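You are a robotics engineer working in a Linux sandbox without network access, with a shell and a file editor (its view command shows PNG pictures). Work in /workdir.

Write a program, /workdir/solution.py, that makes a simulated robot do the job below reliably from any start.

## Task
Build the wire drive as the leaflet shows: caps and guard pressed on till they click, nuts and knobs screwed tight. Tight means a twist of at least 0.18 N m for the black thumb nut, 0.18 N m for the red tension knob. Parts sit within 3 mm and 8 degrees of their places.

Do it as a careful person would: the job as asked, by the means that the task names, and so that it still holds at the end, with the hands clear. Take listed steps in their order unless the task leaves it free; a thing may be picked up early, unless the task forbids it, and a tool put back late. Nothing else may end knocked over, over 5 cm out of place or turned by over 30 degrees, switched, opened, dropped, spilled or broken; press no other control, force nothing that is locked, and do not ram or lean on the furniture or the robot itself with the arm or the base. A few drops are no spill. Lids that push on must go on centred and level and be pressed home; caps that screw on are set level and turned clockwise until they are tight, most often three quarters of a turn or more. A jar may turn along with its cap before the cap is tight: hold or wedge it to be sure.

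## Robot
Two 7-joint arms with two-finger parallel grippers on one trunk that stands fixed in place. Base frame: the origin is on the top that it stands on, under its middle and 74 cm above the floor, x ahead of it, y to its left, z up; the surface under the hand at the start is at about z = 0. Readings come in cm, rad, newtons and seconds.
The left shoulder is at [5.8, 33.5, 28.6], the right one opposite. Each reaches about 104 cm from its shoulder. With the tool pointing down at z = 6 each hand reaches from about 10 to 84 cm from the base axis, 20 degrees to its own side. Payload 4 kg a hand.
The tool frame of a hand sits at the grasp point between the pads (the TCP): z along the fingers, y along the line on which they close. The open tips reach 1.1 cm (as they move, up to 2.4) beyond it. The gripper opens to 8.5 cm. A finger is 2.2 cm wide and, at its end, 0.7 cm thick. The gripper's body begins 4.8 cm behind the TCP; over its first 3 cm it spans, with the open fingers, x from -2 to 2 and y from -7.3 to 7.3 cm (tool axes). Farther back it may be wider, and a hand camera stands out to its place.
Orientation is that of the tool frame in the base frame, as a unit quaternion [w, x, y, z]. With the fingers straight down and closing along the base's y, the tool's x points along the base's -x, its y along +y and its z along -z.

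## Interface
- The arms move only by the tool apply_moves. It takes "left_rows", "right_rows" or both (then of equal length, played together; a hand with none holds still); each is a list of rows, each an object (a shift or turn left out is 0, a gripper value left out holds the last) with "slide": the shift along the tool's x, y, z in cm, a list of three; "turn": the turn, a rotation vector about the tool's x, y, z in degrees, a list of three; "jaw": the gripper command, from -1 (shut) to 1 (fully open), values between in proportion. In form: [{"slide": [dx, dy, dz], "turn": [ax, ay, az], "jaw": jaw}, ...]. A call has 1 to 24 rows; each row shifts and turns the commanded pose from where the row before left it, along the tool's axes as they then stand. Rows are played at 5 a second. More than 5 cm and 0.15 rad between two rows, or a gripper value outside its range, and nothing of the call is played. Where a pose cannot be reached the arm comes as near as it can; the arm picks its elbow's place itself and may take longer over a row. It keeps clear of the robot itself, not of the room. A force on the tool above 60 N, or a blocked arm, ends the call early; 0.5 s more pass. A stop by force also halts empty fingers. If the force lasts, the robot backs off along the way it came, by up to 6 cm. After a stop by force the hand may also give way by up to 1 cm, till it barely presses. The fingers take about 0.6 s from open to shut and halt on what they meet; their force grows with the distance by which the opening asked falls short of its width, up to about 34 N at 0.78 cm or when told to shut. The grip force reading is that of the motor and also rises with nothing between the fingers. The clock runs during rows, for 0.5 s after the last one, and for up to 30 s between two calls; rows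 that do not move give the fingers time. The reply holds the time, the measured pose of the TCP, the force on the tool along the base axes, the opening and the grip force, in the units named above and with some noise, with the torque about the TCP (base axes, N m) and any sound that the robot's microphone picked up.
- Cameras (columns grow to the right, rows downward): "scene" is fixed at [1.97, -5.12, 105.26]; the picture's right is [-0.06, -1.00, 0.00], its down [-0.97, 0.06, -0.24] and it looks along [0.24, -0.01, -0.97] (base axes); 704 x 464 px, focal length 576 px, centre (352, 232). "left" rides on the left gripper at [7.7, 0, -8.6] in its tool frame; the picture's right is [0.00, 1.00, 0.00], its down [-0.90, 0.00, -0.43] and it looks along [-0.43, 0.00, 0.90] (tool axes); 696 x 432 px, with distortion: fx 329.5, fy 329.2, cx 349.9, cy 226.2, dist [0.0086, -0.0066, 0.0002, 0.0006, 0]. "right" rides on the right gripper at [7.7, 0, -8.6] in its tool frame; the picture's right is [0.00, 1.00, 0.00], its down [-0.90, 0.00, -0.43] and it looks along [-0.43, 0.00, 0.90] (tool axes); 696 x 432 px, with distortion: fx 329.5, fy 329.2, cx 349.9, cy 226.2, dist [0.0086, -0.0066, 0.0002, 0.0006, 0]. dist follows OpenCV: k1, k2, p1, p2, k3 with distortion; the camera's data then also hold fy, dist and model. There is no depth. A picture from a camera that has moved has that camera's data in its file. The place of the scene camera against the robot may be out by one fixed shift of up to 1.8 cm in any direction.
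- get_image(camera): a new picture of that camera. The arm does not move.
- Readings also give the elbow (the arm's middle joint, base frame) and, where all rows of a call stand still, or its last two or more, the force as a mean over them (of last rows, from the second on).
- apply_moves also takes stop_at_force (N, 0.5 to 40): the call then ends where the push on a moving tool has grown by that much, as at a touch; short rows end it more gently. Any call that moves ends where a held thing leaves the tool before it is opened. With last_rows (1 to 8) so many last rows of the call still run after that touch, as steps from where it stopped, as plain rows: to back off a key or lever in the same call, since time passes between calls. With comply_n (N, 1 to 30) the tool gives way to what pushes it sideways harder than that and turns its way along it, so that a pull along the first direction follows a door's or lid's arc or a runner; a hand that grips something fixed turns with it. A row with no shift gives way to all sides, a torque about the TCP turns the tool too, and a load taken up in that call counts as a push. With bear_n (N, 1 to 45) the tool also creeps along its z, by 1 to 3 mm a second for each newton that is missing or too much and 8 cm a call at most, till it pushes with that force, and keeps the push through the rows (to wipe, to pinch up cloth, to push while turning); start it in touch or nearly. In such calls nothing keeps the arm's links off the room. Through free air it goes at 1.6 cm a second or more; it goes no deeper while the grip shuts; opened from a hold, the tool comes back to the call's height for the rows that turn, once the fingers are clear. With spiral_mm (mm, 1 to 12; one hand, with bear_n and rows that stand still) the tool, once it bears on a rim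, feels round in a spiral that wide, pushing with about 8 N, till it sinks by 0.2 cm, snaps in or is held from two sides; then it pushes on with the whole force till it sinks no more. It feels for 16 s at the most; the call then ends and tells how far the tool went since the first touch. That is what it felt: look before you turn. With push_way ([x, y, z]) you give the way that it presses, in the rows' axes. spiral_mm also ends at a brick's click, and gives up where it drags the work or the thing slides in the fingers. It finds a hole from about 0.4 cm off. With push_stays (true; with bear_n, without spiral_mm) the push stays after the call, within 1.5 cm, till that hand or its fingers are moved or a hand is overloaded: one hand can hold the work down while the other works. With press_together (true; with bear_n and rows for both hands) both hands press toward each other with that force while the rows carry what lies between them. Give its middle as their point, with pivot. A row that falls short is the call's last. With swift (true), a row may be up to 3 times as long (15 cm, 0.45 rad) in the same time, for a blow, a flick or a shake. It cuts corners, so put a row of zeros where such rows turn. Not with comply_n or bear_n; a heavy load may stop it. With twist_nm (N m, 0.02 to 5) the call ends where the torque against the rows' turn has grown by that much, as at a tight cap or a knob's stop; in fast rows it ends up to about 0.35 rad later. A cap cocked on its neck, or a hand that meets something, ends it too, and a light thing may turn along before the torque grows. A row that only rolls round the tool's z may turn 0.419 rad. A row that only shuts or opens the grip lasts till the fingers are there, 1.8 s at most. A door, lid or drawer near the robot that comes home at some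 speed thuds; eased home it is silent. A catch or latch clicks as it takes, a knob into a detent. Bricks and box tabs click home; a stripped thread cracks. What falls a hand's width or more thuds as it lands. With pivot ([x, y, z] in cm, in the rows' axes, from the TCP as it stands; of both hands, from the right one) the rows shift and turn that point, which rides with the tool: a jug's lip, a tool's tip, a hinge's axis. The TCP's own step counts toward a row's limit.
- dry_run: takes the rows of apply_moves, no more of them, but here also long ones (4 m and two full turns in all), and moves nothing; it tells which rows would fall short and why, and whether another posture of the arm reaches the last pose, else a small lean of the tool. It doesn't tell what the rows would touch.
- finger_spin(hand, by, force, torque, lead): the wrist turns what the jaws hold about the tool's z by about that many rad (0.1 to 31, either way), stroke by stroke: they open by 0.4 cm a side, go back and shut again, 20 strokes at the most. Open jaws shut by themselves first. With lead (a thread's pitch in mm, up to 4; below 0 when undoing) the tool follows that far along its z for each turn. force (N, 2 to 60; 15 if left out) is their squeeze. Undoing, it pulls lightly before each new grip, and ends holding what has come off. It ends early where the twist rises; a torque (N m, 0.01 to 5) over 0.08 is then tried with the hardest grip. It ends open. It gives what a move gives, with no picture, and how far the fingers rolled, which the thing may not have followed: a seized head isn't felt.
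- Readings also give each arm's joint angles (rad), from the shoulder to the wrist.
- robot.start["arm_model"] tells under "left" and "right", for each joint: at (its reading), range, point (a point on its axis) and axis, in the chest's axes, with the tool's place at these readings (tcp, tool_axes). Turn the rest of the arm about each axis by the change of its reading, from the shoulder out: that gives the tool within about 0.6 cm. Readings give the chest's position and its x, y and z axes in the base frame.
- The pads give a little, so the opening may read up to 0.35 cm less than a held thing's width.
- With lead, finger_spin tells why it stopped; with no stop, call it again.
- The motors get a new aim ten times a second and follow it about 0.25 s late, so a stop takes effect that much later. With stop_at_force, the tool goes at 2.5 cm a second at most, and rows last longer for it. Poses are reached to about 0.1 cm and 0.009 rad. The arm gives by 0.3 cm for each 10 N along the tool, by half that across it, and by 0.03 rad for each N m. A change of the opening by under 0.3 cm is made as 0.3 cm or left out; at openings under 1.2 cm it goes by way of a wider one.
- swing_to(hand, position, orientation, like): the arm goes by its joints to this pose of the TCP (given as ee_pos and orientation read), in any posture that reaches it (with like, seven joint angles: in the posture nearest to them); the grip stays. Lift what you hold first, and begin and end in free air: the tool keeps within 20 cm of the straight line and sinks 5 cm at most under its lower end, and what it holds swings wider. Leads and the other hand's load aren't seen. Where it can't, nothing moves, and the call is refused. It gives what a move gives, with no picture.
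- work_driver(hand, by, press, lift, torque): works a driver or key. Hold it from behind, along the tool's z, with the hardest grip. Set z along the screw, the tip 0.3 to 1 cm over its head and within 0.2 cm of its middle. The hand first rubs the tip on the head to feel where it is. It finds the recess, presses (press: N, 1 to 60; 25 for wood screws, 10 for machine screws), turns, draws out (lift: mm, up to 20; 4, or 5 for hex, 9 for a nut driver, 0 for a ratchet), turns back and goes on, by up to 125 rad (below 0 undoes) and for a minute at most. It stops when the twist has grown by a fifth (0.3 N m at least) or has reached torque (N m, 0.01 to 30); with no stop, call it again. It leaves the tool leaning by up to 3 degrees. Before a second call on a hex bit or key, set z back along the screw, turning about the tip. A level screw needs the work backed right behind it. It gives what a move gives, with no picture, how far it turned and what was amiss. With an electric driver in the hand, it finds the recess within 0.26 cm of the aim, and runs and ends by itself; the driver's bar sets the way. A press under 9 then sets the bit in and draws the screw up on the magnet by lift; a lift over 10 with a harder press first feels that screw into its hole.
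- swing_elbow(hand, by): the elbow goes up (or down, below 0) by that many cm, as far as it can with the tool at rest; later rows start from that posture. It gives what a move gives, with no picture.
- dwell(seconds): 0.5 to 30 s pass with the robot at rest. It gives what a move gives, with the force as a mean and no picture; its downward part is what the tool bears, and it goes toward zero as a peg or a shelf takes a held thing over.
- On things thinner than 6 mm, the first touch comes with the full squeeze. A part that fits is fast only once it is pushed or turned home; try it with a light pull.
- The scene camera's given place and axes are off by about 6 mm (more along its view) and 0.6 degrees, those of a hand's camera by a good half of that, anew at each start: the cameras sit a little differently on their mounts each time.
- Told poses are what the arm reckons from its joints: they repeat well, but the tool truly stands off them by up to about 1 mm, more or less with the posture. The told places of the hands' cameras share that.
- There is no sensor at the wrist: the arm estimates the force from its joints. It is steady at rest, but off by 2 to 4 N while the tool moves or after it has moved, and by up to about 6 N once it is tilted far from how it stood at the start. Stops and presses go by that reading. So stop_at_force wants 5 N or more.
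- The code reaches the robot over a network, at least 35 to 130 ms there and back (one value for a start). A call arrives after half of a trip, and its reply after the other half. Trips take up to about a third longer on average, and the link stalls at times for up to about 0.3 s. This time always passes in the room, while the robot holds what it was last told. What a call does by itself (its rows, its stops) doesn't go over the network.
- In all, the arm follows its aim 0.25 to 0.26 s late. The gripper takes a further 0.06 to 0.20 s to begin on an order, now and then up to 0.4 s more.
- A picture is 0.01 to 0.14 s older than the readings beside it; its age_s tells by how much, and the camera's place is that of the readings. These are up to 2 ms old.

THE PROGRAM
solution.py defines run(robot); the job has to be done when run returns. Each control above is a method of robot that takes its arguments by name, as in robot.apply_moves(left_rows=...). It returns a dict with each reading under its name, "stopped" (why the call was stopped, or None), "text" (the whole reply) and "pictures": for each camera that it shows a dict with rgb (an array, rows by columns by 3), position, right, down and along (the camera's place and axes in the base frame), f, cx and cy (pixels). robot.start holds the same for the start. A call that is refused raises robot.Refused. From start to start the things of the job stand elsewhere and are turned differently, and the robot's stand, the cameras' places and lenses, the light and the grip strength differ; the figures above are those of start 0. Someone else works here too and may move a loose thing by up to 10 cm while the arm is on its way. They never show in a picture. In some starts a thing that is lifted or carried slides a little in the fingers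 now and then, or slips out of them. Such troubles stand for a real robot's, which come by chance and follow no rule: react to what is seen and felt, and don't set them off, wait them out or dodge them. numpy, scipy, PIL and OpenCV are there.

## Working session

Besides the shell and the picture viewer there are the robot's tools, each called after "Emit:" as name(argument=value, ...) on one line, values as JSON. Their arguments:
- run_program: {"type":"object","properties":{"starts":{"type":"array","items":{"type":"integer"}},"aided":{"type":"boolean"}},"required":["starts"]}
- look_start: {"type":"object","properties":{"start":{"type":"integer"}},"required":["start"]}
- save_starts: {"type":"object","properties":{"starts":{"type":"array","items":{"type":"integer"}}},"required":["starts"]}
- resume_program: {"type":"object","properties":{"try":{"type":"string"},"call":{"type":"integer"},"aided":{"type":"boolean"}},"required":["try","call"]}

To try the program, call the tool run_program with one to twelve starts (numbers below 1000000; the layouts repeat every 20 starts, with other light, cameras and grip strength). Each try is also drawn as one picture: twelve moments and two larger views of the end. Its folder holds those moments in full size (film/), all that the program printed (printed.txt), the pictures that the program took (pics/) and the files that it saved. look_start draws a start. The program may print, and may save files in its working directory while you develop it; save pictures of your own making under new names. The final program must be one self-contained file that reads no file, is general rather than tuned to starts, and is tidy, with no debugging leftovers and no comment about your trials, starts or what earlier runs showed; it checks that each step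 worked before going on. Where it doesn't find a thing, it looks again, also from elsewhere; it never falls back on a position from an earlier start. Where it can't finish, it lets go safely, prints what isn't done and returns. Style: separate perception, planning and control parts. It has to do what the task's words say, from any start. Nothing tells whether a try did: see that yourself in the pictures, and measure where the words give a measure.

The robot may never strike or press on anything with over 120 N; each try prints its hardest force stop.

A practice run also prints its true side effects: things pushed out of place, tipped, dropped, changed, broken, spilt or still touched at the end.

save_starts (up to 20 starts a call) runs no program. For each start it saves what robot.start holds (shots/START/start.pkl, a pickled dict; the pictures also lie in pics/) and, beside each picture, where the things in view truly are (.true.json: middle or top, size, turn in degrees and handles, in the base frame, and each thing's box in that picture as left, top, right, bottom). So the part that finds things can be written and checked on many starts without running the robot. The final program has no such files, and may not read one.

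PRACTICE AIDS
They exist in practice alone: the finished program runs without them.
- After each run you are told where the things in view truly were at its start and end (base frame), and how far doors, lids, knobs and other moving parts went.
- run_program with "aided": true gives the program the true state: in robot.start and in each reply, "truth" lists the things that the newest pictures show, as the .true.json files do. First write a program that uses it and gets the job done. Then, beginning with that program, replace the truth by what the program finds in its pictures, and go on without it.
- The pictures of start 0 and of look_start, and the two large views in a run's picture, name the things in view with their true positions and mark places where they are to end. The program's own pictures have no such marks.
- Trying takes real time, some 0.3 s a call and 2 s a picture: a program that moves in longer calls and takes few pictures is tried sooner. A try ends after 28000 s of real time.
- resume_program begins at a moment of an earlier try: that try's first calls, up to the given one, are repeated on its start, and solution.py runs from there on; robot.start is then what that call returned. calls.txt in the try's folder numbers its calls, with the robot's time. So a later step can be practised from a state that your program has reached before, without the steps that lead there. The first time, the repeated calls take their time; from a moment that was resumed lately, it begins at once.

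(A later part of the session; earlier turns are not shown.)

```bash
cd /workdir && cat src/00_head.py src/10_geometry.py src/20_product.py
```

```text
"""Builds the four-roll wire drive with two arms.

Lengths are in cm and angles in rad. A pose is a 4 x 4 matrix. The file has
five parts: geometry, product (what the leaflet shows), perception, planning
and control.
"""
from collections import Counter
from dataclasses import dataclass, replace
from functools import cached_property, lru_cache
from itertools import chain, product

import cv2
import numpy as np
from scipy.spatial.transform import Rotation


# ----------------------------------------------------------------------------
# Geometry
# ----------------------------------------------------------------------------

UP = np.array([0.0, 0.0, 1.0])


def rotation(vector):
    return cv2.Rodrigues(np.asarray(vector, float).reshape(3))[0]


def rotation_vector(matrix):
    return Rotation.from_matrix(matrix).as_rotvec()


def pose(position=(0, 0, 0), axes=None):
    result = np.eye(4)
    result[:3, 3] = position
    if axes is not None:
        result[:3, :3] = axes
    return result


def upright(x, y, z=0.0, yaw=0.0):
    return pose((x, y, z), rotation((0, 0, yaw)))


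def inverse(T):
    return pose(-T[:3, :3].T @ T[:3, 3], T[:3, :3].T)


def carry(T, points):
    return np.asarray(points, float) @ T[:3, :3].T + T[:3, 3]


def raised(T, height):
    return pose(UP * height) @ T


def nudged(T, step):
    """The pose after a shift and a turn, both given in its own axes."""
    return T @ pose(step[:3], rotation(step[3:]))


def between(start, goal, share):
    turn = rotation_vector(start[:3, :3].T @ goal[:3, :3])
    return pose(start[:3, 3] + share * (goal - start)[:3, 3], start[:3, :3] @ rotation(share * turn))


def yaw_of(T):
    return np.arctan2(T[1, 0], T[0, 0])


def tilt_of(T):
    return np.arccos(np.clip(T[2, 2], -1, 1))


def wrapped(angle, period=2 * np.pi):
    return (angle + period / 2) % period - period / 2


def length(vector):
    return float(np.linalg.norm(vector))


def unit(vectors):
    return vectors / (np.linalg.norm(vectors, axis=-1, keepdims=True) + 1e-12)


def evenly(low, high, spacing):
    return np.linspace(low, high, int(np.ceil((high - low) / spacing)) + 1)


def line_samples(a, b, spacing):
    """Points along a line, clear of its ends, with its direction."""
    a, b = np.asarray(a, float), np.asarray(b, float)
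    count = max(1, int(length(b - a) / spacing))
    share = (np.arange(count) + 1.0) / (count + 1)
    return a + share[:, None] * (b - a), np.tile(unit(b - a), (count, 1))


def circle_samples(radius, z, x, y, spacing):
    count = max(12, int(2 * np.pi * radius / spacing))
    angle = 2 * np.pi * (np.arange(count) + 0.5) / count
    c, s = np.cos(angle), np.sin(angle)
    return (np.stack([x + radius * c, y + radius * s, 0 * c + z], 1),
            np.stack([-s, c, 0 * c], 1))


def slab_span(start, way, low, high):
    way = np.where(np.abs(way) < 1e-9, 1e-9, way)
    a, b = (low - start) / way, (high - start) / way
    return np.minimum(a, b), np.maximum(a, b)


@dataclass
class Ring:
    """A circle that shows on a level face."""
    radius: float
    z: float
    x: float = 0.0
    y: float = 0.0
    paint: str = ""

    def hull(self):
        return circle_samples(self.radius, self.z, self.x, self.y, 0.4)[0]

    def edges(self, eye, spacing):
        return [circle_samples(self.radius, self.z, self.x, self.y, spacing)]


@dataclass
class Outline:
    """A polygon that shows on a level face; shade is +1 if light, -1 if dark."""
    corners: list
    z: float
    shade: int = 0

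    def edges(self, eye, spacing):
        points = [(x, y, self.z) for x, y in self.corners]
        return [line_samples(a, b, spacing)
                for a, b in zip(points, points[1:] + points[:1])]


@dataclass
class Cylinder:
    """An upright cylinder; shows names those of its edges that stand out."""
    radius: float
    low: float
    high: float
    x: float = 0.0
    y: float = 0.0
    shows: str = "top sides foot"
    paint: str = ""

    def hull(self):
        return np.concatenate([circle_samples(self.radius, z, self.x, self.y, 0.4)[0]
                               for z in (self.low, self.high)])

    def edges(self, eye, spacing):
        found = [circle_samples(self.radius, z, self.x, self.y, spacing)
                 for name, z in (("top", self.high), ("foot", self.low))
                 if name in self.shows]
        dx, dy = eye[0] - self.x, eye[1] - self.y
        if "sides" in self.shows and np.hypot(dx, dy) > 2 * self.radius:
            half = np.arccos(self.radius / np.hypot(dx, dy))
            for angle in np.arctan2(dy, dx) + np.array([half, -half]):
                x = self.x + self.radius * np.cos(angle)
                y = self.y + self.radius * np.sin(angle)
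                found.append(line_samples((x, y, self.low), (x, y, self.high), spacing))
        return found

    def surface(self, spacing):
        rings = [(self.radius, z) for z in evenly(self.low, self.high, spacing)]
        rings += [(radius, z) for radius in evenly(0, self.radius, spacing)[:-1]
                  for z in (self.low, self.high)]
        return np.concatenate([circle_samples(*ring, self.x, self.y, spacing)[0] for ring in rings])

    def hides(self, points, eye, margin):
        way = eye - points
        start = points[:, :2] - (self.x, self.y)
        a = (way[:, :2] ** 2).sum(1) + 1e-9
        b = (start * way[:, :2]).sum(1)
        root = b * b - a * ((start ** 2).sum(1) - (self.radius + margin) ** 2)
        half = np.sqrt(np.maximum(root, 0))
        near, far = slab_span(points[:, 2], way[:, 2], self.low - margin, self.high + margin)
        near, far = np.maximum(near, (-b - half) / a), np.minimum(far, (half - b) / a)
        return (root > 0) & (far > np.maximum(near, 0))

    def distance(self, points):
        radial = np.hypot(points[:, 0] - self.x, points[:, 1] - self.y) - self.radius
        axial = np.maximum(self.low - points[:, 2], points[:, 2] - self.high)
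        return np.where((radial > 0) & (axial > 0), np.hypot(radial, axial), np.maximum(radial, axial))


@dataclass
class Box:
    half_x: float
    half_y: float
    low: float
    high: float
    x: float = 0.0
    y: float = 0.0
    shows: str = "top sides foot"
    paint: str = ""

    def hull(self):
        return np.array([(x, y, z) for z in (self.low, self.high)
                         for x, y in rectangle(self.half_x, self.half_y, self.x, self.y)])

    def edges(self, eye, spacing):
        corners = rectangle(self.half_x, self.half_y, self.x, self.y)
        found = []
        for name, z in (("top", self.high), ("foot", self.low)):
            if name in self.shows:
                found += Outline(corners, z).edges(eye, spacing)
        if "sides" in self.shows:
            found += [line_samples((x, y, self.low), (x, y, self.high), spacing)
                      for x, y in corners]
        return found

    def bounds(self, margin=0.0):
        return (np.array([self.x - self.half_x, self.y - self.half_y, self.low]) - margin,
                np.array([self.x + self.half_x, self.y + self.half_y, self.high]) + margin)

    def surface(self, spacing):
        low, high = self.bounds()
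        grid = np.stack(np.meshgrid(*map(evenly, low, high, [spacing] * 3)), -1).reshape(-1, 3)
        return grid[self.distance(grid) > -1e-6]

    def hides(self, points, eye, margin):
        near, far = slab_span(points, eye - points, *self.bounds(margin))
        return far.min(1) > np.maximum(near.max(1), 0)

    def distance(self, points):
        low, high = self.bounds()
        outside = np.maximum(low - points, points - high)
        return np.where(outside.max(1) > 0,
                        np.linalg.norm(np.maximum(outside, 0), axis=1), outside.max(1))


def rectangle(half_x, half_y, x=0.0, y=0.0):
    return [(x - half_x, y - half_y), (x + half_x, y - half_y),
            (x + half_x, y + half_y), (x - half_x, y + half_y)]


def solids(shape):
    return [piece for piece in shape if isinstance(piece, (Cylinder, Box))]


def hidden(points, eye, bodies, margin):
    """Which points the bodies, pairs of shape and pose, hide from the eye."""
    result = np.zeros(len(points), bool)
    for shape, T in bodies:
        back = inverse(T)
        local, local_eye = carry(back, points), carry(back, eye)
        for piece in solids(shape):
            result |= piece.hides(local, local_eye, margin)
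    return result


def distance_to(points, bodies):
    """Each point's distance from the nearest of the bodies."""
    result = np.full(len(points), 99.0)
    for shape, T in bodies:
        local = carry(inverse(T), points)
        for piece in solids(shape):
            result = np.minimum(result, piece.distance(local))
    return result


# ----------------------------------------------------------------------------
# Product: the housing and the parts, as the leaflet shows them
# ----------------------------------------------------------------------------
# The housing's frame lies in the middle of its top plate, x along the arrow
# and y toward the motor. A part's frame lies in the middle of its underside.

PLATE_HEIGHT = 4.4
WIRE_Y, AXLE_Y, ARM_Y, SHAFT_Y = 1.275, -0.6, 3.155, -2.03
SOCKET_X, AXLE_X, PIVOT_X, STUD_X = 7.5, 3.6, 0.9, 6.3

PLATE = Outline(rectangle(9.3, 5.4), 0)
SOCKETS = [Outline(rectangle(0.84, 0.84, k * SOCKET_X, WIRE_Y), 0, -1) for k in (-1, 0, 1)]
ARROW = Outline([(-2.266, -4.85), (0.987, -4.85), (0.987, -5.284), (2.46, -4.714),
                 (0.987, -4.144), (0.987, -4.578), (-2.266, -4.578)], 0, 1)
PINS = [Cylinder(0.5, 0, 1.85, 0, SHAFT_Y, "sides")] + [
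    pin for k in (-1, 1) for pin in (
        Cylinder(0.5, 0, 2.3, k * AXLE_X, AXLE_Y, "sides"),
        Cylinder(0.3, 2.3, 3.3, k * AXLE_X, AXLE_Y, "sides"),
        Cylinder(0.3, 0, 1.95, k * PIVOT_X, ARM_Y, "sides"),
        Cylinder(0.3, 0, 2.05, k * STUD_X, ARM_Y, "sides"))]
CASE = [Box(9.3, 5.4, -PLATE_HEIGHT, 0, shows=""),
        Box(2.1, 5.2, -PLATE_HEIGHT, -0.1, 0, 10.5, shows="")]
HOUSING = [PLATE, ARROW] + SOCKETS + PINS + CASE


@dataclass
class Hold:
    """A stretch of a part's axis where the jaws take it; across is the way flat faces look."""
    width: float
    low: float
    high: float
    across: tuple = ()


@dataclass(eq=False)
class Kind:
    """A kind of part.

    It looks the same after a turn by period (0 if round). falls lists the
    other ways in which it can rest, as the angle of its axis from the vertical
    and the side toward which it leans, in degrees.
    """
    name: str
    shape: list
    paint: str
    holds: list
    period: float = 0.0
    falls: tuple = ()
    fastening: str = "loose"

    @cached_property
    def solids(self):
        return [(piece, piece.hull()) for piece in solids(self.shape)]

    @cached_property
    def rings(self):
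        return [(piece, piece.hull()) for piece in self.shape
                if isinstance(piece, Ring) and piece.paint]

    @cached_property
    def hull(self):
        return np.concatenate([points for _, points in self.solids])

    @cached_property
    def core(self):
        """Points well inside the part, toward the top of each of its solids."""
        return np.concatenate([0.6 * points + 0.4 * points[points[:, 2] == piece.high].mean(0)
                               for piece, points in self.solids])

    @cached_property
    def height(self):
        return self.hull[:, 2].max()

    @cached_property
    def middle(self):
        return UP * self.height / 2

    def resting(self, x, y, axes):
        """The pose with these axes, on the bench, with the middle over x and y."""
        offset = axes @ self.middle
        return pose((x - offset[0], y - offset[1], -(self.hull @ axes[2]).min()), axes)


def guide(colour):
    shape = [Box(0.8, 0.8, 0, 4.0, paint=colour)]
    shape += [Box(0.35, 0.2, 2.58, 2.98, x, 0, "", "brass") for x in (-1.15, 1.15)]
    return Kind(f"{colour} wire guide", shape, colour,
                [Hold(1.6, 1.5, 4.0, (0, 1, 0)), Hold(1.6, 3.05, 4.0, (1, 0, 0))],
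                np.pi, ((90, 90), (76, 0), (180, 0)))


def gear(size, radius):
    shape = [Cylinder(radius, 0, 1.12, shows="top sides", paint="brass"),
             Ring(1.03, 1.16), Ring(0.54, 1.16, paint="hole")]
    return Kind(f"{size} gear", shape, "brass", [Hold(2 * radius, 0, 1.15)])


def cap(name, paint, radius, rim, top_radius, top):
    shape = [Cylinder(radius, 0, rim, paint=paint),
             Cylinder(top_radius, rim, top, shows="top", paint=paint)]
    return Kind(name, shape, paint, [Hold(2 * radius, 0, rim)], falls=((90, 0), (180, 0)),
                fastening="click")


BLUE_GUIDE, WHITE_GUIDE, GREEN_GUIDE = guide("blue"), guide("white"), guide("green")
SMALL_GEAR, LARGE_GEAR = gear("small", 1.6), gear("large", 2.2)
PRESSURE_ARM = Kind(
    "pressure arm",
    [Box(3.5, 0.9, 0, 1.15, paint="steel"), Cylinder(0.5, 1.15, 3.05, shows="sides", paint="steel"),
     Ring(0.35, 1.15, -2.7, 0, "hole"), Ring(0.35, 1.15, 2.7, 0, "hole")],
    "steel", [Hold(1.0, 1.3, 3.0)], np.pi, ((90, 90), (115, 90)))
FEED_ROLL = Kind(
    "grooved feed roll", [Cylinder(1.85, 0, 1.15, paint="black"), Ring(0.55, 1.15, paint="hole")],
    "black", [Hold(3.7, 0, 1.15)])
PRESSURE_ROLL = Kind(
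    "pressure roll",
    [Cylinder(1.83, 0, 1.12, shows="top sides", paint="steel"), Ring(1.39, 1.12, paint="seal"),
     Ring(0.86, 1.12, paint="steel"), Ring(0.56, 1.12, paint="hole")],
    "seal", [Hold(3.7, 0, 1.15)])
GUARD = cap("gear guard", "yellow", 1.5, 1.07, 1.2, 1.38)
AXLE_CAP = cap("axle cap", "orange", 0.85, 1.03, 0.7, 1.2)
THUMB_NUT = Kind(
    "black thumb nut",
    [Cylinder(0.75, 0, 1.58, paint="brass"), Cylinder(1.26, 1.58, 3.0, paint="black"),
     Ring(0.4, 3.0, paint="brass")],
    "black", [Hold(2.5, 1.58, 3.0)], falls=((72, 0), (180, 0)), fastening="screw")
KNOB = Kind(
    "red tension knob",
    [Cylinder(0.7, 0, 1.16, paint="brass"), Cylinder(0.7, 1.16, 2.79, shows="sides", paint="red"),
     Cylinder(1.27, 2.79, 4.18, paint="red")],
    "red", [Hold(2.5, 2.79, 4.18)], falls=((79, 0), (180, 0)), fastening="screw")


@dataclass(eq=False)
class Seat:
    """A part's place on the housing, and how the fingers get there between its neighbours.

    Heights are those of the part's underside over the plate: z when it is home,
    entry where it first meets its pin or socket, and lowest where the fingers
    bring it before it sinks, is pressed or is screwed the rest of the way. The
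    jaws close along the angle closing from the arrow, in degrees, with the
    fingertips the height tips above the underside.
    """
    kind: Kind
    x: float
    y: float
    z: float
    entry: float
    lowest: float
    closing: float
    tips: float

    @property
    def drops(self):
        """Whether the part is let go before it rests on anything."""
        return self.kind in (FEED_ROLL, PRESSURE_ROLL, GUARD)

    def pose_on(self, housing, z=None):
        return housing @ upright(self.x, self.y, self.z if z is None else z)


def pair(kind, x, y, z, entry, lowest, closing, tips):
    return [Seat(kind, k * x, y, z, entry, lowest, k * closing, tips) for k in (-1, 1)]


SEATS = (
    [Seat(kind, k * SOCKET_X, WIRE_Y, -0.8, 0, -0.8, 90, 3.0)
     for k, kind in ((-1, BLUE_GUIDE), (0, WHITE_GUIDE), (1, GREEN_GUIDE))]
    + [Seat(SMALL_GEAR, 0, SHAFT_Y, 0, 1.9, 0, 0, 0.4)]
    + pair(LARGE_GEAR, AXLE_X, AXLE_Y, 0, 3.3, 0, 90, 0.4)
    + pair(PRESSURE_ARM, AXLE_X, ARM_Y, 0, 2.05, 0, 90, 1.5)
    + pair(FEED_ROLL, AXLE_X, AXLE_Y, 1.16, 3.3, 1.9, 40, 0.55)
    + pair(PRESSURE_ROLL, AXLE_X, ARM_Y, 1.15, 3.1, 1.95, 20, 0.55)
    + [Seat(GUARD, 0, SHAFT_Y, 1.24, 1.9, 1.7, 0, 0.65)]
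    + pair(AXLE_CAP, AXLE_X, ARM_Y, 2.46, 3.1, 2.59, 0, 0.3)
    + pair(THUMB_NUT, AXLE_X, AXLE_Y, 2.38, 3.3, 3.08, 0, 1.8)
    + pair(KNOB, STUD_X, ARM_Y, 1.18, 2.05, 1.77, -80, 3.0))
KINDS = list(dict.fromkeys(seat.kind for seat in SEATS))
```

```bash
cd /workdir && cat src/25_gripper.py src/30_edges.py src/35_fit.py
```

```text
def tip_reach(opening):
    """How far the fingertips stand beyond the TCP at this opening."""
    return np.sqrt(5.67 ** 2 - (opening / 2 - 0.55) ** 2) - 3.22


def gripper_shape(opening):
    """The fingers, palm, camera and wrist in the tool's frame."""
    tip, half = tip_reach(opening), opening / 2
    shape = [Box(2.0, 7.0, -9.5, -4.8), Cylinder(4.0, -15, -9.5), Cylinder(5.0, -35, -15)]
    for k in (-1, 1):
        shape += [Box(1.1, 0.33, tip - 3.75, tip, 0, k * (half + 0.33)),
                  Box(0.75, 0.16, tip - 3.75, tip - 0.4, 0, k * (half + 0.82)),
                  Box(0.75, 0.16, tip - 3.75, tip - 0.9, 0, k * (half + 1.14)),
                  Box(1.4, 1.6, tip - 5.5, tip - 3.7, 0, k * (half + 1.6)),
                  Box(1.9, 2.4, -4.8, tip - 5.3, 0, k * (half + 2.4))]
    return shape


CAMERA_BODY = Box(2.8, 2.2, -12.5, -7.8, 7.8, 0)



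def robot_feet(start):
    """The columns on which the arms stand and the pole between them, as bodies."""
    chest = np.array(start["chest position"])
    columns = [chest + model["point"][0] for model in
               (start["arm_model"]["left"], start["arm_model"]["right"])]
    pole = [Cylinder(4.7, 0, 8), Box(9, 2.7, 8, 10.5, -1.8), Cylinder(2.0, 10, 110)]
    return ([([Cylinder(4.7, 0, 34)], upright(x, y)) for x, y, _ in columns]
            + [(pole, upright(*chest[:2]))])

# ----------------------------------------------------------------------------
# Perception
# ----------------------------------------------------------------------------

TABLE_COLOUR = np.array([0.82, 1.0, 0.84], np.float32)
PAINTS = {
    # red less green, blue less yellow, tolerance, share that glare leaves, brightness range
    "table": (-0.165, -0.065, 0.075, 1.0, 0.3, 1.4),
    "blue": (-0.32, 0.48, 0.2, 0.6, 0.2, 9), "green": (-0.5, -0.17, 0.15, 0.6, 0.15, 9),
    "brass": (0.13, -0.45, 0.16, 0.45, 0.15, 9), "yellow": (0.15, -0.66, 0.15, 0.7, 0.3, 9),
    "orange": (0.41, -0.52, 0.15, 0.65, 0.3, 9), "red": (0.58, -0.33, 0.16, 0.65, 0.2, 9),
    "seal": (0.58, -0.31, 0.13, 0.28, 0.3, 9), "black": (0.04, -0.07, 0.13, 1.0, -1, 0.95),
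    "white": (0.01, -0.05, 0.13, 1.0, 0.6, 9), "steel": (0.02, -0.04, 0.14, 1.0, 0.3, 9),
    "plate": (-0.03, -0.06, 0.09, 1.0, 0.2, 0.95), "hole": (0.0, -0.1, 2.0, 1.0, -1, 0.7)}


class View:
    """A picture with its camera; mount corrects the camera's told pose."""

    def __init__(self, picture, mount=np.zeros(6), blockers=()):
        axes = np.array([picture[name] for name in ("right", "down", "along")], float).T
        left, _, right = np.linalg.svd(axes)
        self.told = pose(picture["position"], left @ right)
        self.focal = np.array([picture["f"], picture.get("fy", picture["f"])])
        self.centre = np.array([picture["cx"], picture["cy"]])
        self.distortion = np.array(picture.get("dist", np.zeros(5)), float)
        self.image = cv2.GaussianBlur(picture["rgb"].astype(np.float32), (0, 0), 0.7)
        self.blockers = list(blockers)
        self.remount(mount)

    def remount(self, mount):
        self.pose = nudged(self.told, mount)
        self.eye = self.pose[:3, 3]

    def project(self, points):
        local = (np.asarray(points, float) - self.eye) @ self.pose[:3, :3]
        depth = np.maximum(local[..., 2], 1e-3)
        x, y = np.clip(local[..., 0] / depth, -2, 2), np.clip(local[..., 1] / depth, -2, 2)
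        k1, k2, p1, p2, k3 = self.distortion
        r2 = x * x + y * y
        gain = 1 + r2 * (k1 + r2 * (k2 + r2 * k3))
        bent = [x * gain + 2 * p1 * x * y + p2 * (r2 + 2 * x * x),
                y * gain + 2 * p2 * x * y + p1 * (r2 + 2 * y * y)]
        return np.stack(bent, -1) * self.focal + self.centre

    def on_level(self, pixels, z):
        """The points at height z that show in these pixels."""
        plain = (np.asarray(pixels, float).reshape(-1, 1, 2) - self.centre) / self.focal
        plain = cv2.undistortPoints(plain, np.eye(3), self.distortion).reshape(-1, 2)
        ways = np.c_[plain, np.ones(len(plain))] @ self.pose[:3, :3].T
        return self.eye + ways * ((z - self.eye[2]) / np.minimum(ways[:, 2], -1e-3))[:, None]

    def inside(self, pixels, border=4):
        rows, columns = self.image.shape[:2]
        return ((pixels > border) & (pixels < (columns - border, rows - border))).all(-1)

    def colours(self, pixels):
        grid = np.asarray(pixels, np.float32)
        grid = grid.reshape(-1, grid.shape[-2], 2)
        values = cv2.remap(self.image, grid, None, cv2.INTER_CUBIC,
                           borderMode=cv2.BORDER_REPLICATE)
        return values.reshape(*np.shape(pixels)[:-1], 3)

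    @cached_property
    def tints(self):
        """Hue and brightness of each pixel, with the bench top as the standard."""
        pixels = self.image[::4, ::4].reshape(-1, 3)
        greenness = (2 * pixels[:, 1] - pixels[:, 0] - pixels[:, 2]) / (pixels.sum(1) + 30)
        typical = np.percentile(greenness, 85)
        bench = np.median(pixels[np.abs(greenness - typical) <= 0.2 * abs(typical)], 0)
        image = self.image * (TABLE_COLOUR / np.maximum(bench, 1))
        brightness = image.max(2)
        red, green, blue = np.moveaxis(image, 2, 0) / (brightness + 0.08)
        return np.stack([red - green, blue - (red + green) / 2, brightness], 2)

    def sees(self, points, others=(), margin=0.1):
        return (self.inside(self.project(points))
                & ~hidden(points, self.eye, self.blockers + list(others), margin))


def likeness(tints, paint):
    """From 0 to 1, how well the tints agree with a paint."""
    red, blue, tolerance, faded, darkest, lightest = PAINTS[paint]
    faded = faded + max(0.75 - faded, 0) * np.clip((1.45 - tints[..., 2]) / 0.7, 0, 1)
    share = np.clip((tints[..., 0] * red + tints[..., 1] * blue) / (red ** 2 + blue ** 2), faded, 1)
    distance = np.hypot(tints[..., 0] - share * red, tints[..., 1] - share * blue) / tolerance
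    within = np.minimum(tints[..., 2] - darkest, lightest - tints[..., 2])
    return np.clip(2 * (1.25 - distance), 0, 1) * np.clip(0.5 + 5 * within, 0, 1)


class Edges:
    """The edges of a shape that one view shows when the shape has pose T."""

    def __init__(self, view, shape, T, others=(), spacing=0.15):
        eye = carry(inverse(T), view.eye)
        runs = [(points, ways, np.full(len(points), getattr(piece, "shade", 0)))
                for piece in shape for points, ways in piece.edges(eye, spacing)]
        points, ways, shades = (np.concatenate(column) for column in zip(*runs))
        seen = (~hidden(points, eye, [(shape, np.eye(4))], -0.02)
                & view.sees(carry(T, points), others))
        self.view = view
        self.points, self.ways, self.shades = points[seen], ways[seen], shades[seen]

    def __len__(self):
        return len(self.points)

    def place(self, T):
        """Pixels of the edge points, and the normals toward the inner side."""
        pixels = self.view.project(carry(T, self.points))
        along = unit(self.view.project(carry(T, self.points + 0.01 * self.ways)) - pixels)
        return pixels, np.stack([along[:, 1], -along[:, 0]], 1)

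    def contrast(self, change):
        """Edge strength from colour changes shaped (points, samples, 3)."""
        shades = self.shades[:, None]
        return np.where(shades == 0, np.linalg.norm(change, axis=2),
                        np.maximum(change.sum(2) * shades / np.sqrt(3), 0))

    def measure(self, T, reach):
        """Finds the picture's edge within reach pixels across each model edge."""
        pixels, self.normals = self.place(T)
        steps = np.arange(-reach - 0.5, reach + 0.75, 0.25)
        profile = self.view.colours(pixels[:, None] + steps[:, None] * self.normals[:, None])
        strength = self.contrast(profile[:, 4:] - profile[:, :-4])
        steps = steps[2:-2]
        peak = np.zeros(strength.shape, bool)
        peak[:, 1:-1] = ((strength[:, 1:-1] >= strength[:, :-2])
                         & (strength[:, 1:-1] > strength[:, 2:]))
        merit = peak * np.sqrt(strength) * np.exp(-0.5 * (steps / reach) ** 2)
        best = np.clip(merit.argmax(1), 1, len(steps) - 2)
        index = np.arange(len(best))
        before, top, after = (strength[index, best + k] for k in (-1, 0, 1))
        shift = np.clip(0.5 * (before - after) / np.minimum(before - 2 * top + after, -1e-6), -1, 1)
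        self.found = pixels + (steps[best] + 0.25 * shift)[:, None] * self.normals
        self.weights = peak[index, best] * np.clip((top - 2.5) / 8, 0, 1)

    def misfit(self, T):
        """Distances in pixels between the model's edges and the measured ones."""
        return ((self.view.project(carry(T, self.points)) - self.found) * self.normals).sum(1)


FIXED = 1e-4    # the spread of an unknown that a fit is not to change


def shifted(T, step, axes, middle):
    """The pose after a shift along the axes and a turn about its point middle."""
    point = carry(T, middle)
    return pose(point + axes @ step[:3], rotation(axes @ step[3:])) @ pose(-point) @ T


def solve(misfit, start, spread, weights, tolerance):
    """Robust least squares that keeps each unknown within about its spread of zero."""
    base = misfit(start)
    slopes = np.stack([(misfit(start + 1e-4 * way) - base) / 1e-4
                       for way in np.eye(len(start))], 1)
    prior = (0.8 / np.asarray(spread)) ** 2
    step = np.zeros(len(start))
    for _ in range(8):
        trust = weights / (1 + ((base + slopes @ step) / tolerance) ** 2)
        step = -np.linalg.solve(slopes.T @ (slopes * trust[:, None]) + np.diag(prior),
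                                slopes.T @ (trust * base) + prior * start)
    return start + step


def agreement(edge_sets, T):
    """The share of the model's edge points that have a picture edge on them."""
    hits = [(np.abs(edges.misfit(T)) < 1.0) & (edges.weights > 0.15) for edges in edge_sets]
    return float(np.concatenate(hits).mean())


def fit_edges(views, shape, guess, spread, others=(), reaches=(5, 3, 2, 1.5),
              axes=np.eye(3), middle=np.zeros(3), spacing=0.15):
    """Fits a shape's pose to the views; returns the pose and its agreement."""
    def posed(step):
        return shifted(guess, step, axes, middle)

    step = np.zeros(6)
    for reach in reaches:
        edge_sets = [Edges(view, shape, posed(step), others, spacing) for view in views]
        edge_sets = [edges for edges in edge_sets if len(edges) >= 8]
        if not edge_sets:
            return guess, 0.0
        for edges in edge_sets:
            edges.measure(posed(step), reach)
        step = solve(lambda s: np.concatenate([edges.misfit(posed(s)) for edges in edge_sets]),
                     step, spread, np.concatenate([edges.weights for edges in edge_sets]),
                     0.3 * reach)
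    return posed(step), agreement(edge_sets, posed(step))


def search_edges(view, shape, poses, others=(), spacing=0.2):
    """Of poses near the first one, that whose edges are the strongest."""
    edges = Edges(view, shape, poses[0], others, spacing)
    if len(edges) < 8:
        return poses[0]
    stack = np.array(poses)
    pixels = view.project(edges.points @ stack[:, :3, :3].transpose(0, 2, 1) + stack[:, None, :3, 3])
    normals = edges.place(poses[0])[1]
    change = view.colours(pixels + normals) - view.colours(pixels - normals)
    strength = edges.contrast(change.transpose(1, 0, 2))
    return poses[int(np.minimum(strength, 30).sum(0).argmax())]


def lattice(*spans):
    """All combinations of steps, given as (limit, stride) pairs; zero comes first."""
    axes = [stride * np.arange(-round(limit / stride), round(limit / stride) + 1)
            for limit, stride in spans]
    steps = np.stack(np.meshgrid(*axes), -1).reshape(-1, len(spans))
    return steps[np.argsort(np.abs(steps).sum(1))]


def locate_housing(views):
    """The housing's pose and agreement, found by its grey plate with the white arrow."""
    cell, half = 0.3, 42
    x, y = np.meshgrid(np.arange(0, 70, cell), np.arange(-48, 48, cell))

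    def stencil(corners, yaw):
        canvas = np.zeros((8 * half + 1, 8 * half + 1), np.float32)
        corners = np.array(corners) @ rotation((0, 0, yaw))[:2, :2].T
        cv2.fillPoly(canvas, [np.int32(np.round(4 * (corners / cell + half)))], 1)
        canvas = cv2.blur(canvas, (5, 5))[::4, ::4]
        return canvas / canvas.sum()

    stencils = [(yaw, stencil(PLATE.corners, yaw), stencil(ARROW.corners, yaw))
                for yaw in np.radians(np.arange(0, 360, 4))]
    points = np.stack([x, y, np.full_like(x, PLATE_HEIGHT)], -1)
    results = []
    for view in views:
        seen = view.sees(points.reshape(-1, 3), margin=0.4).reshape(x.shape)
        tints = cv2.remap(view.tints, np.float32(view.project(points)), None, cv2.INTER_LINEAR)
        grey = np.float32(likeness(tints, "plate") * seen)
        white = np.float32(likeness(tints, "white") * seen * (tints[..., 2] > 1.0))
        matches = []
        for yaw, plate, arrow in stencils:
            score = (cv2.matchTemplate(grey, plate, cv2.TM_CCORR) ** 3
                     * cv2.matchTemplate(white, arrow, cv2.TM_CCORR))
            _, best, _, (column, row) = cv2.minMaxLoc(score)
            matches.append((best, *points[row + half, column + half], yaw))
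        results += [find_housing(view, upright(*match[1:]), limit=1.0) for match in sorted(matches)[-3:]]
    return max(results, key=lambda result: result[1])


def find_housing(view, guess, others=(), limit=0.6):
    """The housing's pose as one view shows it, and the agreement."""
    stride = length(view.eye - guess[:3, 3]) / 250
    poses = [guess @ upright(x, y, 0, yaw)
             for x, y, yaw in lattice((limit, stride), (limit, stride), (0.03, 0.015))]
    guess = search_edges(view, HOUSING, poses, others, 0.5)
    return fit_edges([view], HOUSING, guess, (0.5, 0.5, 0.3, FIXED, FIXED, 0.05), others,
                     (4, 2.5, 1.5), spacing=0.25)


def calibrate(view_sets, housing):
    """Finds the housing's pose and each camera's mount from its views of the housing."""
    housing = upright(housing[0, 3], housing[1, 3], PLATE_HEIGHT, yaw_of(housing))
    pairs = [(k, view) for k, views in enumerate(view_sets) for view in views]
    edge_sets, kept = [], []
    for k, view in pairs:
        seen_at, agreed = find_housing(view, housing, limit=1.2)
        edges = Edges(view, HOUSING, seen_at, spacing=0.25)
        if agreed > 0.6 and len(edges) > 30:
            edges.measure(seen_at, 1.5)
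            edge_sets.append(edges)
            kept.append(k)
    if any(kept.count(k) < 3 for k in range(len(view_sets))):
        return None

    def misfit(values):
        T = housing @ upright(*values[:4])
        for k, edges in zip(kept, edge_sets):
            edges.view.remount(values[4 + 6 * k:10 + 6 * k])
        return np.concatenate([edges.misfit(T) for edges in edge_sets])

    spread = [1, 1, 0.01, 0.1] + [0.5, 0.5, 0.5, 0.01, 0.01, 0.01] * len(view_sets)
    weights = np.concatenate([edges.weights for edges in edge_sets])
    values = np.zeros(len(spread))
    for tolerance in (5, 1, 0.7):
        values = solve(misfit, values, spread, weights, tolerance)
    mounts = values[4:].reshape(-1, 6)
    for k, view in pairs:
        view.remount(mounts[k])
    return housing @ upright(*values[:4]), mounts
```

```bash
cd /workdir && cat src/40_detect.py src/45_bench.py src/50_reach.py
```

```text
@dataclass(eq=False)
class Sighting:
    kind: Kind
    pose: np.ndarray
    score: float = 1.0

    @property
    def middle(self):
        return carry(self.pose, self.kind.middle)

    @property
    def body(self):
        return self.kind.shape, self.pose


def fill_hull(canvas, pixels, value):
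    hull = cv2.convexHull(np.int32(np.round(np.clip(pixels, -3000, 3000) * 8)))
    cv2.fillConvexPoly(canvas, hull, value, shift=3)


def covered(view, bodies, margin):
    """The pixels that the bodies take up, each grown by a margin in cm."""
    canvas = np.zeros(view.image.shape[:2], np.uint8)
    for shape, T in bodies:
        for piece in solids(shape):
            points = piece.hull()
            points = carry(T, points + margin * np.sign(points - points.mean(0)))
            if ((points - view.eye) @ view.pose[:3, 2]).min() > 0.5:
                fill_hull(canvas, view.project(points), 1)
    return canvas


class Blob:
    """A thing that stands out from the bench in a view, at a millimetre to the pixel."""
    SIZE = 110
    CODES = {paint: code for code, paint in enumerate(PAINTS, 2)}

    def __init__(self, view, pixel, mask, blind):
        self.view, self.pixel = view, np.asarray(pixel, float)
        self.point = view.on_level(pixel, 1.3)[0]
        self.zoom = 10 * (self.point - view.eye) @ view.pose[:3, 2] / view.focal[0]
        warp = np.c_[self.zoom * np.eye(2), self.SIZE / 2 - self.zoom * self.pixel]
        size = (self.SIZE, self.SIZE)
        self.mask = cv2.warpAffine(np.float32(mask), warp, size) > 0.5
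        self.open = cv2.warpAffine(blind, warp, size, borderValue=1) == 0
        tints = cv2.warpAffine(view.tints, warp, size)
        self.likeness = {paint: np.float16(likeness(tints, paint)) for paint in PAINTS}
        self.rim = max(1.0, 1.1 * self.zoom)
        self.whole = bool(self.open[depth_within(~self.mask) < 2 * self.rim].all())

    def draw(self, kind, T):
        """A picture of paint codes; 1 marks steel flanks, which mirror the bench."""
        canvas = np.zeros((self.SIZE, self.SIZE), np.uint8)
        eye = carry(inverse(T), self.view.eye)
        layers = sorted(kind.solids, key=lambda layer: -length(layer[1].mean(0) - eye))
        for piece, points in layers + [ring for ring in kind.rings if eye[2] > ring[0].z]:
            points = carry(T, points)
            pixels = (self.view.project(points) - self.pixel) * self.zoom + self.SIZE / 2
            if piece.paint == "steel" and not isinstance(piece, Ring):
                fill_hull(canvas, pixels, 1)
                pixels = pixels[points[:, 2] >= points[:, 2].mean()]
            fill_hull(canvas, pixels, self.CODES[piece.paint])
        return canvas

    def score(self, kind, T):
        """From 0 to 1, how well the part's outline and paints agree with the blob."""
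        canvas = self.draw(kind, T)
        drawn, painted = canvas > 0, canvas > 1
        if (self.open & painted).sum() < 0.75 * painted.sum() + 1:
            return 0.0
        excess = depth_within(~drawn)[self.mask]
        lack = (depth_within(drawn) * np.where(painted, 1, 0.25))[self.open & ~self.mask & drawn]
        wrong = np.clip(np.r_[excess, lack] / self.rim - 0.5, 0, 1).sum() / self.mask.sum()
        score = np.exp(-2.5 * wrong)
        for paint in {piece.paint for piece in kind.shape if piece.paint}:
            core = self.open & (depth_within(canvas == self.CODES[paint]) > self.rim)
            weight = 0.9 if paint == kind.paint else 0.55 * min(1, core.sum() / 8)
            score *= 1 - weight * (1 - self.likeness[paint][core].sum(dtype=float) / max(core.sum(), 1))
        return float(score)

    def spot(self, kind, axes):
        """Where a part rests with these axes if its outline is centred on the blob."""
        x, y, _ = self.view.on_level(self.pixel, kind.middle[2])[0]
        moments = cv2.moments(np.uint8(self.draw(kind, kind.resting(x, y, axes)) > 0))
        off = np.array([moments["m10"], moments["m01"]]) / max(moments["m00"], 1) - self.SIZE / 2
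        drawn, wanted = self.view.on_level([self.pixel + off / self.zoom, self.pixel], 1.5)
        return np.array([x, y]) + (wanted - drawn)[:2]


def depth_within(mask):
    return cv2.distanceTransform(np.uint8(mask), cv2.DIST_L2, 3)


def find_blobs(view, bodies):
    """The small things that a view shows on the bench, apart from the known bodies."""
    blind = covered(view, view.blockers, 0.45) | covered(view, bodies, 0.3)
    bare = likeness(view.tints, "table") > 0.5
    contrast = np.linalg.norm(view.tints[..., :2] - np.float32(PAINTS["table"][:2]), axis=2)
    fringe = contrast < 0.35 * cv2.dilate(contrast, np.ones((3, 3)))
    mask = np.uint8(~bare & ~fringe & (blind == 0))
    blobs = []
    for outline in cv2.findContours(mask, cv2.RETR_LIST, cv2.CHAIN_APPROX_NONE)[0]:
        if cv2.contourArea(outline, oriented=True) > -20:
            continue
        moments = cv2.moments(outline)
        pixel = np.array([moments["m10"], moments["m01"]]) / moments["m00"]
        point = view.on_level(pixel, 1.0)[0]
        area = moments["m00"] * ((point - view.eye) @ view.pose[:3, 2] / view.focal[0]) ** 2
        if not 1.2 < area < 30 or length(point - view.eye) > 75:
            continue
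        filled = cv2.drawContours(np.zeros_like(mask), [outline], 0, 1, cv2.FILLED)
        around = cv2.dilate(filled, np.ones((9, 9))) > cv2.dilate(filled, np.ones((3, 3)))
        if bare[around].mean() > 0.6:
            blobs.append(Blob(view, pixel, filled, blind))
    return blobs


def match(blobs, kind, tilt, side):
    """The likeliest sighting of a kind that rests with this tilt toward this side."""
    def score(T):
        return float(np.mean([blob.score(kind, T) for blob in blobs]))

    lean = rotation((0, np.radians(tilt), 0)) @ rotation((0, 0, np.radians(side)))
    period = 2 * np.pi if tilt % 180 else kind.period
    rests = [rotation((0, 0, yaw)) @ lean for yaw in np.arange(0, period + 0.01, 0.26)]
    poses = [kind.resting(*np.median([blob.spot(kind, axes) for blob in blobs], 0), axes)
             for axes in rests]
    best = max((Sighting(kind, T, score(T)) for T in poses), key=lambda found: found.score)
    ways = np.diag([1, 1, 0, 0, 0, 0.6])[[0, 1, 5] if period else [0, 1]]
    for size in (0.4, 0.2, 0.1, 0.05) if best.score > 0.15 else ():
        for way in np.r_[ways, -ways]:
            T = shifted(best.pose, size * way, np.eye(3), kind.middle)
            if (better := score(T)) > best.score:
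                best = Sighting(kind, T, better)
    return best


def identify(blobs, kinds):
    """Sightings that could explain the blobs of one thing; it stands unless it clearly lies."""
    blobs = sorted(blobs, key=lambda blob: (not blob.whole, blob.zoom))
    blobs = blobs[:min(3, max(1, sum(blob.whole for blob in blobs)))]
    kinds = [kind for kind in kinds
             if max(blob.likeness[kind.paint][blob.mask].mean() for blob in blobs) > 0.12]
    sightings = [match(blobs, kind, 0, 0) for kind in kinds]
    if all(found.score < 0.8 for found in sightings):
        for kind in kinds:
            for tilt, side in kind.falls:
                sightings.append(match(blobs, kind, tilt, side))
                sightings[-1].score *= 0.7 if tilt == 180 else 0.85
    return sightings


def find_parts(views, bodies, kinds):
    """Rival sightings of these kinds for each unknown thing that the views show on the bench."""
    groups = []
    for blob in (blob for view in views for blob in find_blobs(view, bodies)):
        group = next((group for group in groups if length(group[0].point - blob.point) < 2.6), None)
        if group:
            group.append(blob)
        else:
            groups.append([blob])
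    return [found for group in groups for found in identify(group, kinds) if found.score > 0.35]


def has_gone(part, view, others):
    """Whether the view shows bare bench where the part was."""
    points = carry(part.pose, part.kind.core)
    seen = view.sees(points, others, margin=0.4)
    if seen.mean() < 0.7 or length(part.middle - view.eye) > 60:
        return False
    columns, rows = np.int32(np.round(view.project(points[seen]))).T
    return likeness(view.tints[rows, columns], "table").mean() > 0.6


def refine(part, view, others):
    """A loose part as a close view shows it; the score is the agreement of its edges."""
    turns = part.kind.period or tilt_of(part.pose) > 0.1
    spread = (0.4, 0.4, FIXED, FIXED, FIXED, 0.15 if turns else FIXED)
    return Sighting(part.kind, *fit_edges([view], part.kind.shape, part.pose, spread, others,
                                          (8, 5, 3, 2, 1.5), middle=part.kind.middle))


def refine_held(load, view, tool):
    """A part in the fingers, in the tool's frame: as it was gripped, unless it clearly slid."""
    yaw = 0.05 if load.kind.period else FIXED
    firm, slid = (
        fit_edges([view], load.kind.shape, tool @ load.pose, spread, (), reaches,
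                  tool[:3, :3], load.kind.middle)
        for spread, reaches in (((0.3, 0.1, 0.01, 0.002, 0.002, yaw), (8, 5, 3, 2, 1.5)),
                                ((0.4, 0.1, 0.4, 0.01, 0.15, yaw), (12, 8, 5, 3, 2, 1.5))))
    T, agreed = slid if slid[1] > firm[1] + 0.1 else firm
    return Sighting(load.kind, inverse(tool) @ T, agreed)


def find_on_seat(seat, view, housing, others):
    """The seat's part at whatever height it stands on its pin or in its socket."""
    poses = [seat.pose_on(housing, z) for z in np.arange(seat.z, seat.entry + 0.1, 0.08)]
    guess = search_edges(view, seat.kind.shape, poses, others)
    spread = (0.02, 0.02, 0.2, 0.02, 0.02, 0.03 if seat.kind.period else FIXED)
    return Sighting(seat.kind, *fit_edges([view], seat.kind.shape, guess, spread, others,
                                          (3, 2, 1.5)))


class BenchMap:
    """Which square centimetres of the bench the views show bare, and which show paper."""
    CORNER = np.array([-5.0, -70.0])

    def __init__(self, views):
        x, y = np.meshgrid(np.arange(95.0), np.arange(140.0))
        self.points = np.stack([x + self.CORNER[0], y + self.CORNER[1], 0 * x], -1)
        self.bare = np.zeros(x.shape, bool)
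        self.paper = np.zeros(x.shape, bool)
        for view in views:
            seen = view.sees(self.points.reshape(-1, 3), margin=0.5).reshape(x.shape)
            tints = cv2.remap(view.tints, np.float32(view.project(self.points)), None,
                              cv2.INTER_LINEAR)
            self.bare |= seen & (likeness(tints, "table") > 0.5)
            self.paper |= seen & (likeness(tints, "white") > 0.5) & (tints[..., 2] > 1.1)

    def leaflet(self, parts):
        """The leaflet as a body that leans back from its front edge, or None."""
        apart = distance_to(self.points.reshape(-1, 3), parts).reshape(self.bare.shape) > 2
        paper = np.uint8(self.paper & ~self.bare & apart & (self.points[..., 0] > 25))
        paper = cv2.morphologyEx(paper, cv2.MORPH_CLOSE, np.ones((3, 3)))
        _, labels, stats, _ = cv2.connectedComponentsWithStats(paper)
        if len(stats) < 2 or stats[1:, cv2.CC_STAT_AREA].max() < 100:
            return None
        cells = self.points[labels == 1 + stats[1:, cv2.CC_STAT_AREA].argmax()]

        def front_row(yaw):
            local = cells @ rotation((0, 0, yaw))
            return local[local[:, 0] < local[:, 0].min() + 2.5]

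        yaw = max(np.radians(np.arange(-40, 41)), key=lambda yaw: len(front_row(yaw)))
        low, high = front_row(yaw).min(0), front_row(yaw).max(0)
        edge = upright(0, 0, 0, yaw) @ pose((low[0] - 0.5, (low[1] + high[1]) / 2, 0),
                                            rotation((0, -np.radians(55), 0)))
        return [Box(19, (high[1] - low[1]) / 2 + 0.7, -25, 0, 19, 0)], edge


class Bench:
    """What is known to be on the bench."""

    def __init__(self, start):
        self.fixtures = robot_feet(start)
        self.map = BenchMap([])
        self.housing = None
        self.fitted = []
        self.loose = []

    def fitted_bodies(self):
        return [(seat.kind.shape, seat.pose_on(self.housing)) for seat in self.fitted]

    def fixed_bodies(self):
        return self.fixtures + [(PINS + CASE, self.housing)] + self.fitted_bodies()

    def bodies(self, without=None):
        return self.fixed_bodies() + [part.body for part in self.loose if part is not without]

    def skyline(self):
        """The height of the tallest thing that a carried part has to clear."""
        tops = [seat.z + seat.kind.height for seat in self.fitted]
        return PLATE_HEIGHT + max(tops + [pin.high for pin in PINS])

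    def unfitted(self, held=None):
        """How many parts of each kind have to be somewhere on the bench."""
        return (Counter(seat.kind for seat in SEATS if seat not in self.fitted)
                - Counter([held.kind] if held else []))

    def missing(self, held=None):
        return self.unfitted(held) - Counter(part.kind for part in self.loose)

    def chart(self, views):
        """Finds the parts, the bare bench and the leaflet."""
        self.revise(views)
        self.map = BenchMap(views)
        if leaflet := self.map.leaflet([part.body for part in self.loose]):
            self.fixtures.append(leaflet)

    def revise(self, views, held=None):
        """Forgets the parts that have gone from their places and looks for those that are missing."""
        self.loose = [part for part in self.loose if not any(
            has_gone(part, view, self.bodies(without=part)) for view in views)]
        if not self.missing(held):
            return
        wanted = self.unfitted(held)
        rivals = self.loose + find_parts(views, self.bodies(), list(wanted))
        self.loose = []
        for found in sorted(rivals, key=lambda found: -found.score):
            if wanted[found.kind] and all(length(found.middle - part.middle) > 1.6 for part in self.loose):
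                self.loose.append(found)
                wanted[found.kind] -= 1

# ----------------------------------------------------------------------------
# Planning
# ----------------------------------------------------------------------------

WRIST = 30.95                   # from the TCP back to the wrist's middle
REACH = (26.5, 71.0)            # usable distances from shoulder to wrist
ROLL_LIMIT = np.radians(130)    # usable roll either side of the arm's plane


def tool_axes(heading, lean=0.0, bank=0.0):
    """Fingers down, with the camera toward heading; a lean raises the camera."""
    level = rotation((0, 0, heading)) @ np.diag([1.0, -1.0, -1.0])
    return level @ rotation((0, lean, 0)) @ rotation((bank, 0, 0))


def tool_pose(position, heading, lean=0.0):
    return pose(position, tool_axes(heading, lean))


def heading_of(T):
    return np.arctan2(T[0, 1], -T[1, 1])


class Arm:
    """What one arm can reach, and the ways along which it gets there."""

    def __init__(self, name, start):
        model = start["arm_model"][name]
        self.name = name
        self.side = 1 if name == "left" else -1
        self.shoulder = np.array(start["chest position"]) + model["point"][0]
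        self.shoulder[2] = start["chest position"][2] + model["point"][1][2]

    def to_wrist(self, T):
        return T[:3, 3] - WRIST * T[:3, 2] - self.shoulder

    def bearing(self, T):
        way = self.to_wrist(T)
        return np.arctan2(way[1], way[0])

    def roll(self, T):
        return wrapped(heading_of(T) - self.bearing(T))

    def reaches(self, T):
        return (REACH[0] <= length(self.to_wrist(T)) <= REACH[1]
                and abs(self.roll(T)) <= ROLL_LIMIT)

    def route(self, start, goal, last_joint, step=4.0, turn=0.13):
        """Poses from start to goal that keep off the arm's inner limit and its wrist's stop."""
        roll = -self.side * last_joint
        roll += wrapped(self.roll(start) - roll)
        spin = wrapped(heading_of(goal) - heading_of(start))
        if abs(spin) > 0.5:
            swept = self.roll(goal) - roll + wrapped(self.bearing(goal) - self.bearing(start))
            spin = swept + wrapped(spin - swept)
        lean = rotation_vector(start[:3, :3].T @ rotation((0, 0, -spin)) @ goal[:3, :3])
        shift = goal[:3, 3] - start[:3, 3]
        count = int(np.ceil(max(length(shift) / step, np.hypot(spin, length(lean)) / turn, 1)))
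        poses = []
        for share in np.arange(1, count) / count:
            T = pose(start[:3, 3] + share * shift,
                     rotation((0, 0, share * spin)) @ start[:3, :3] @ rotation(share * lean))
            way = self.to_wrist(T)
            needed = np.sqrt(max(REACH[0] ** 2 - way[2] ** 2, 0)) - length(way[:2])
            T[:2, 3] += max(needed, 0) * unit(way[:2])
            poses.append(T)
        return poses + [goal]
```

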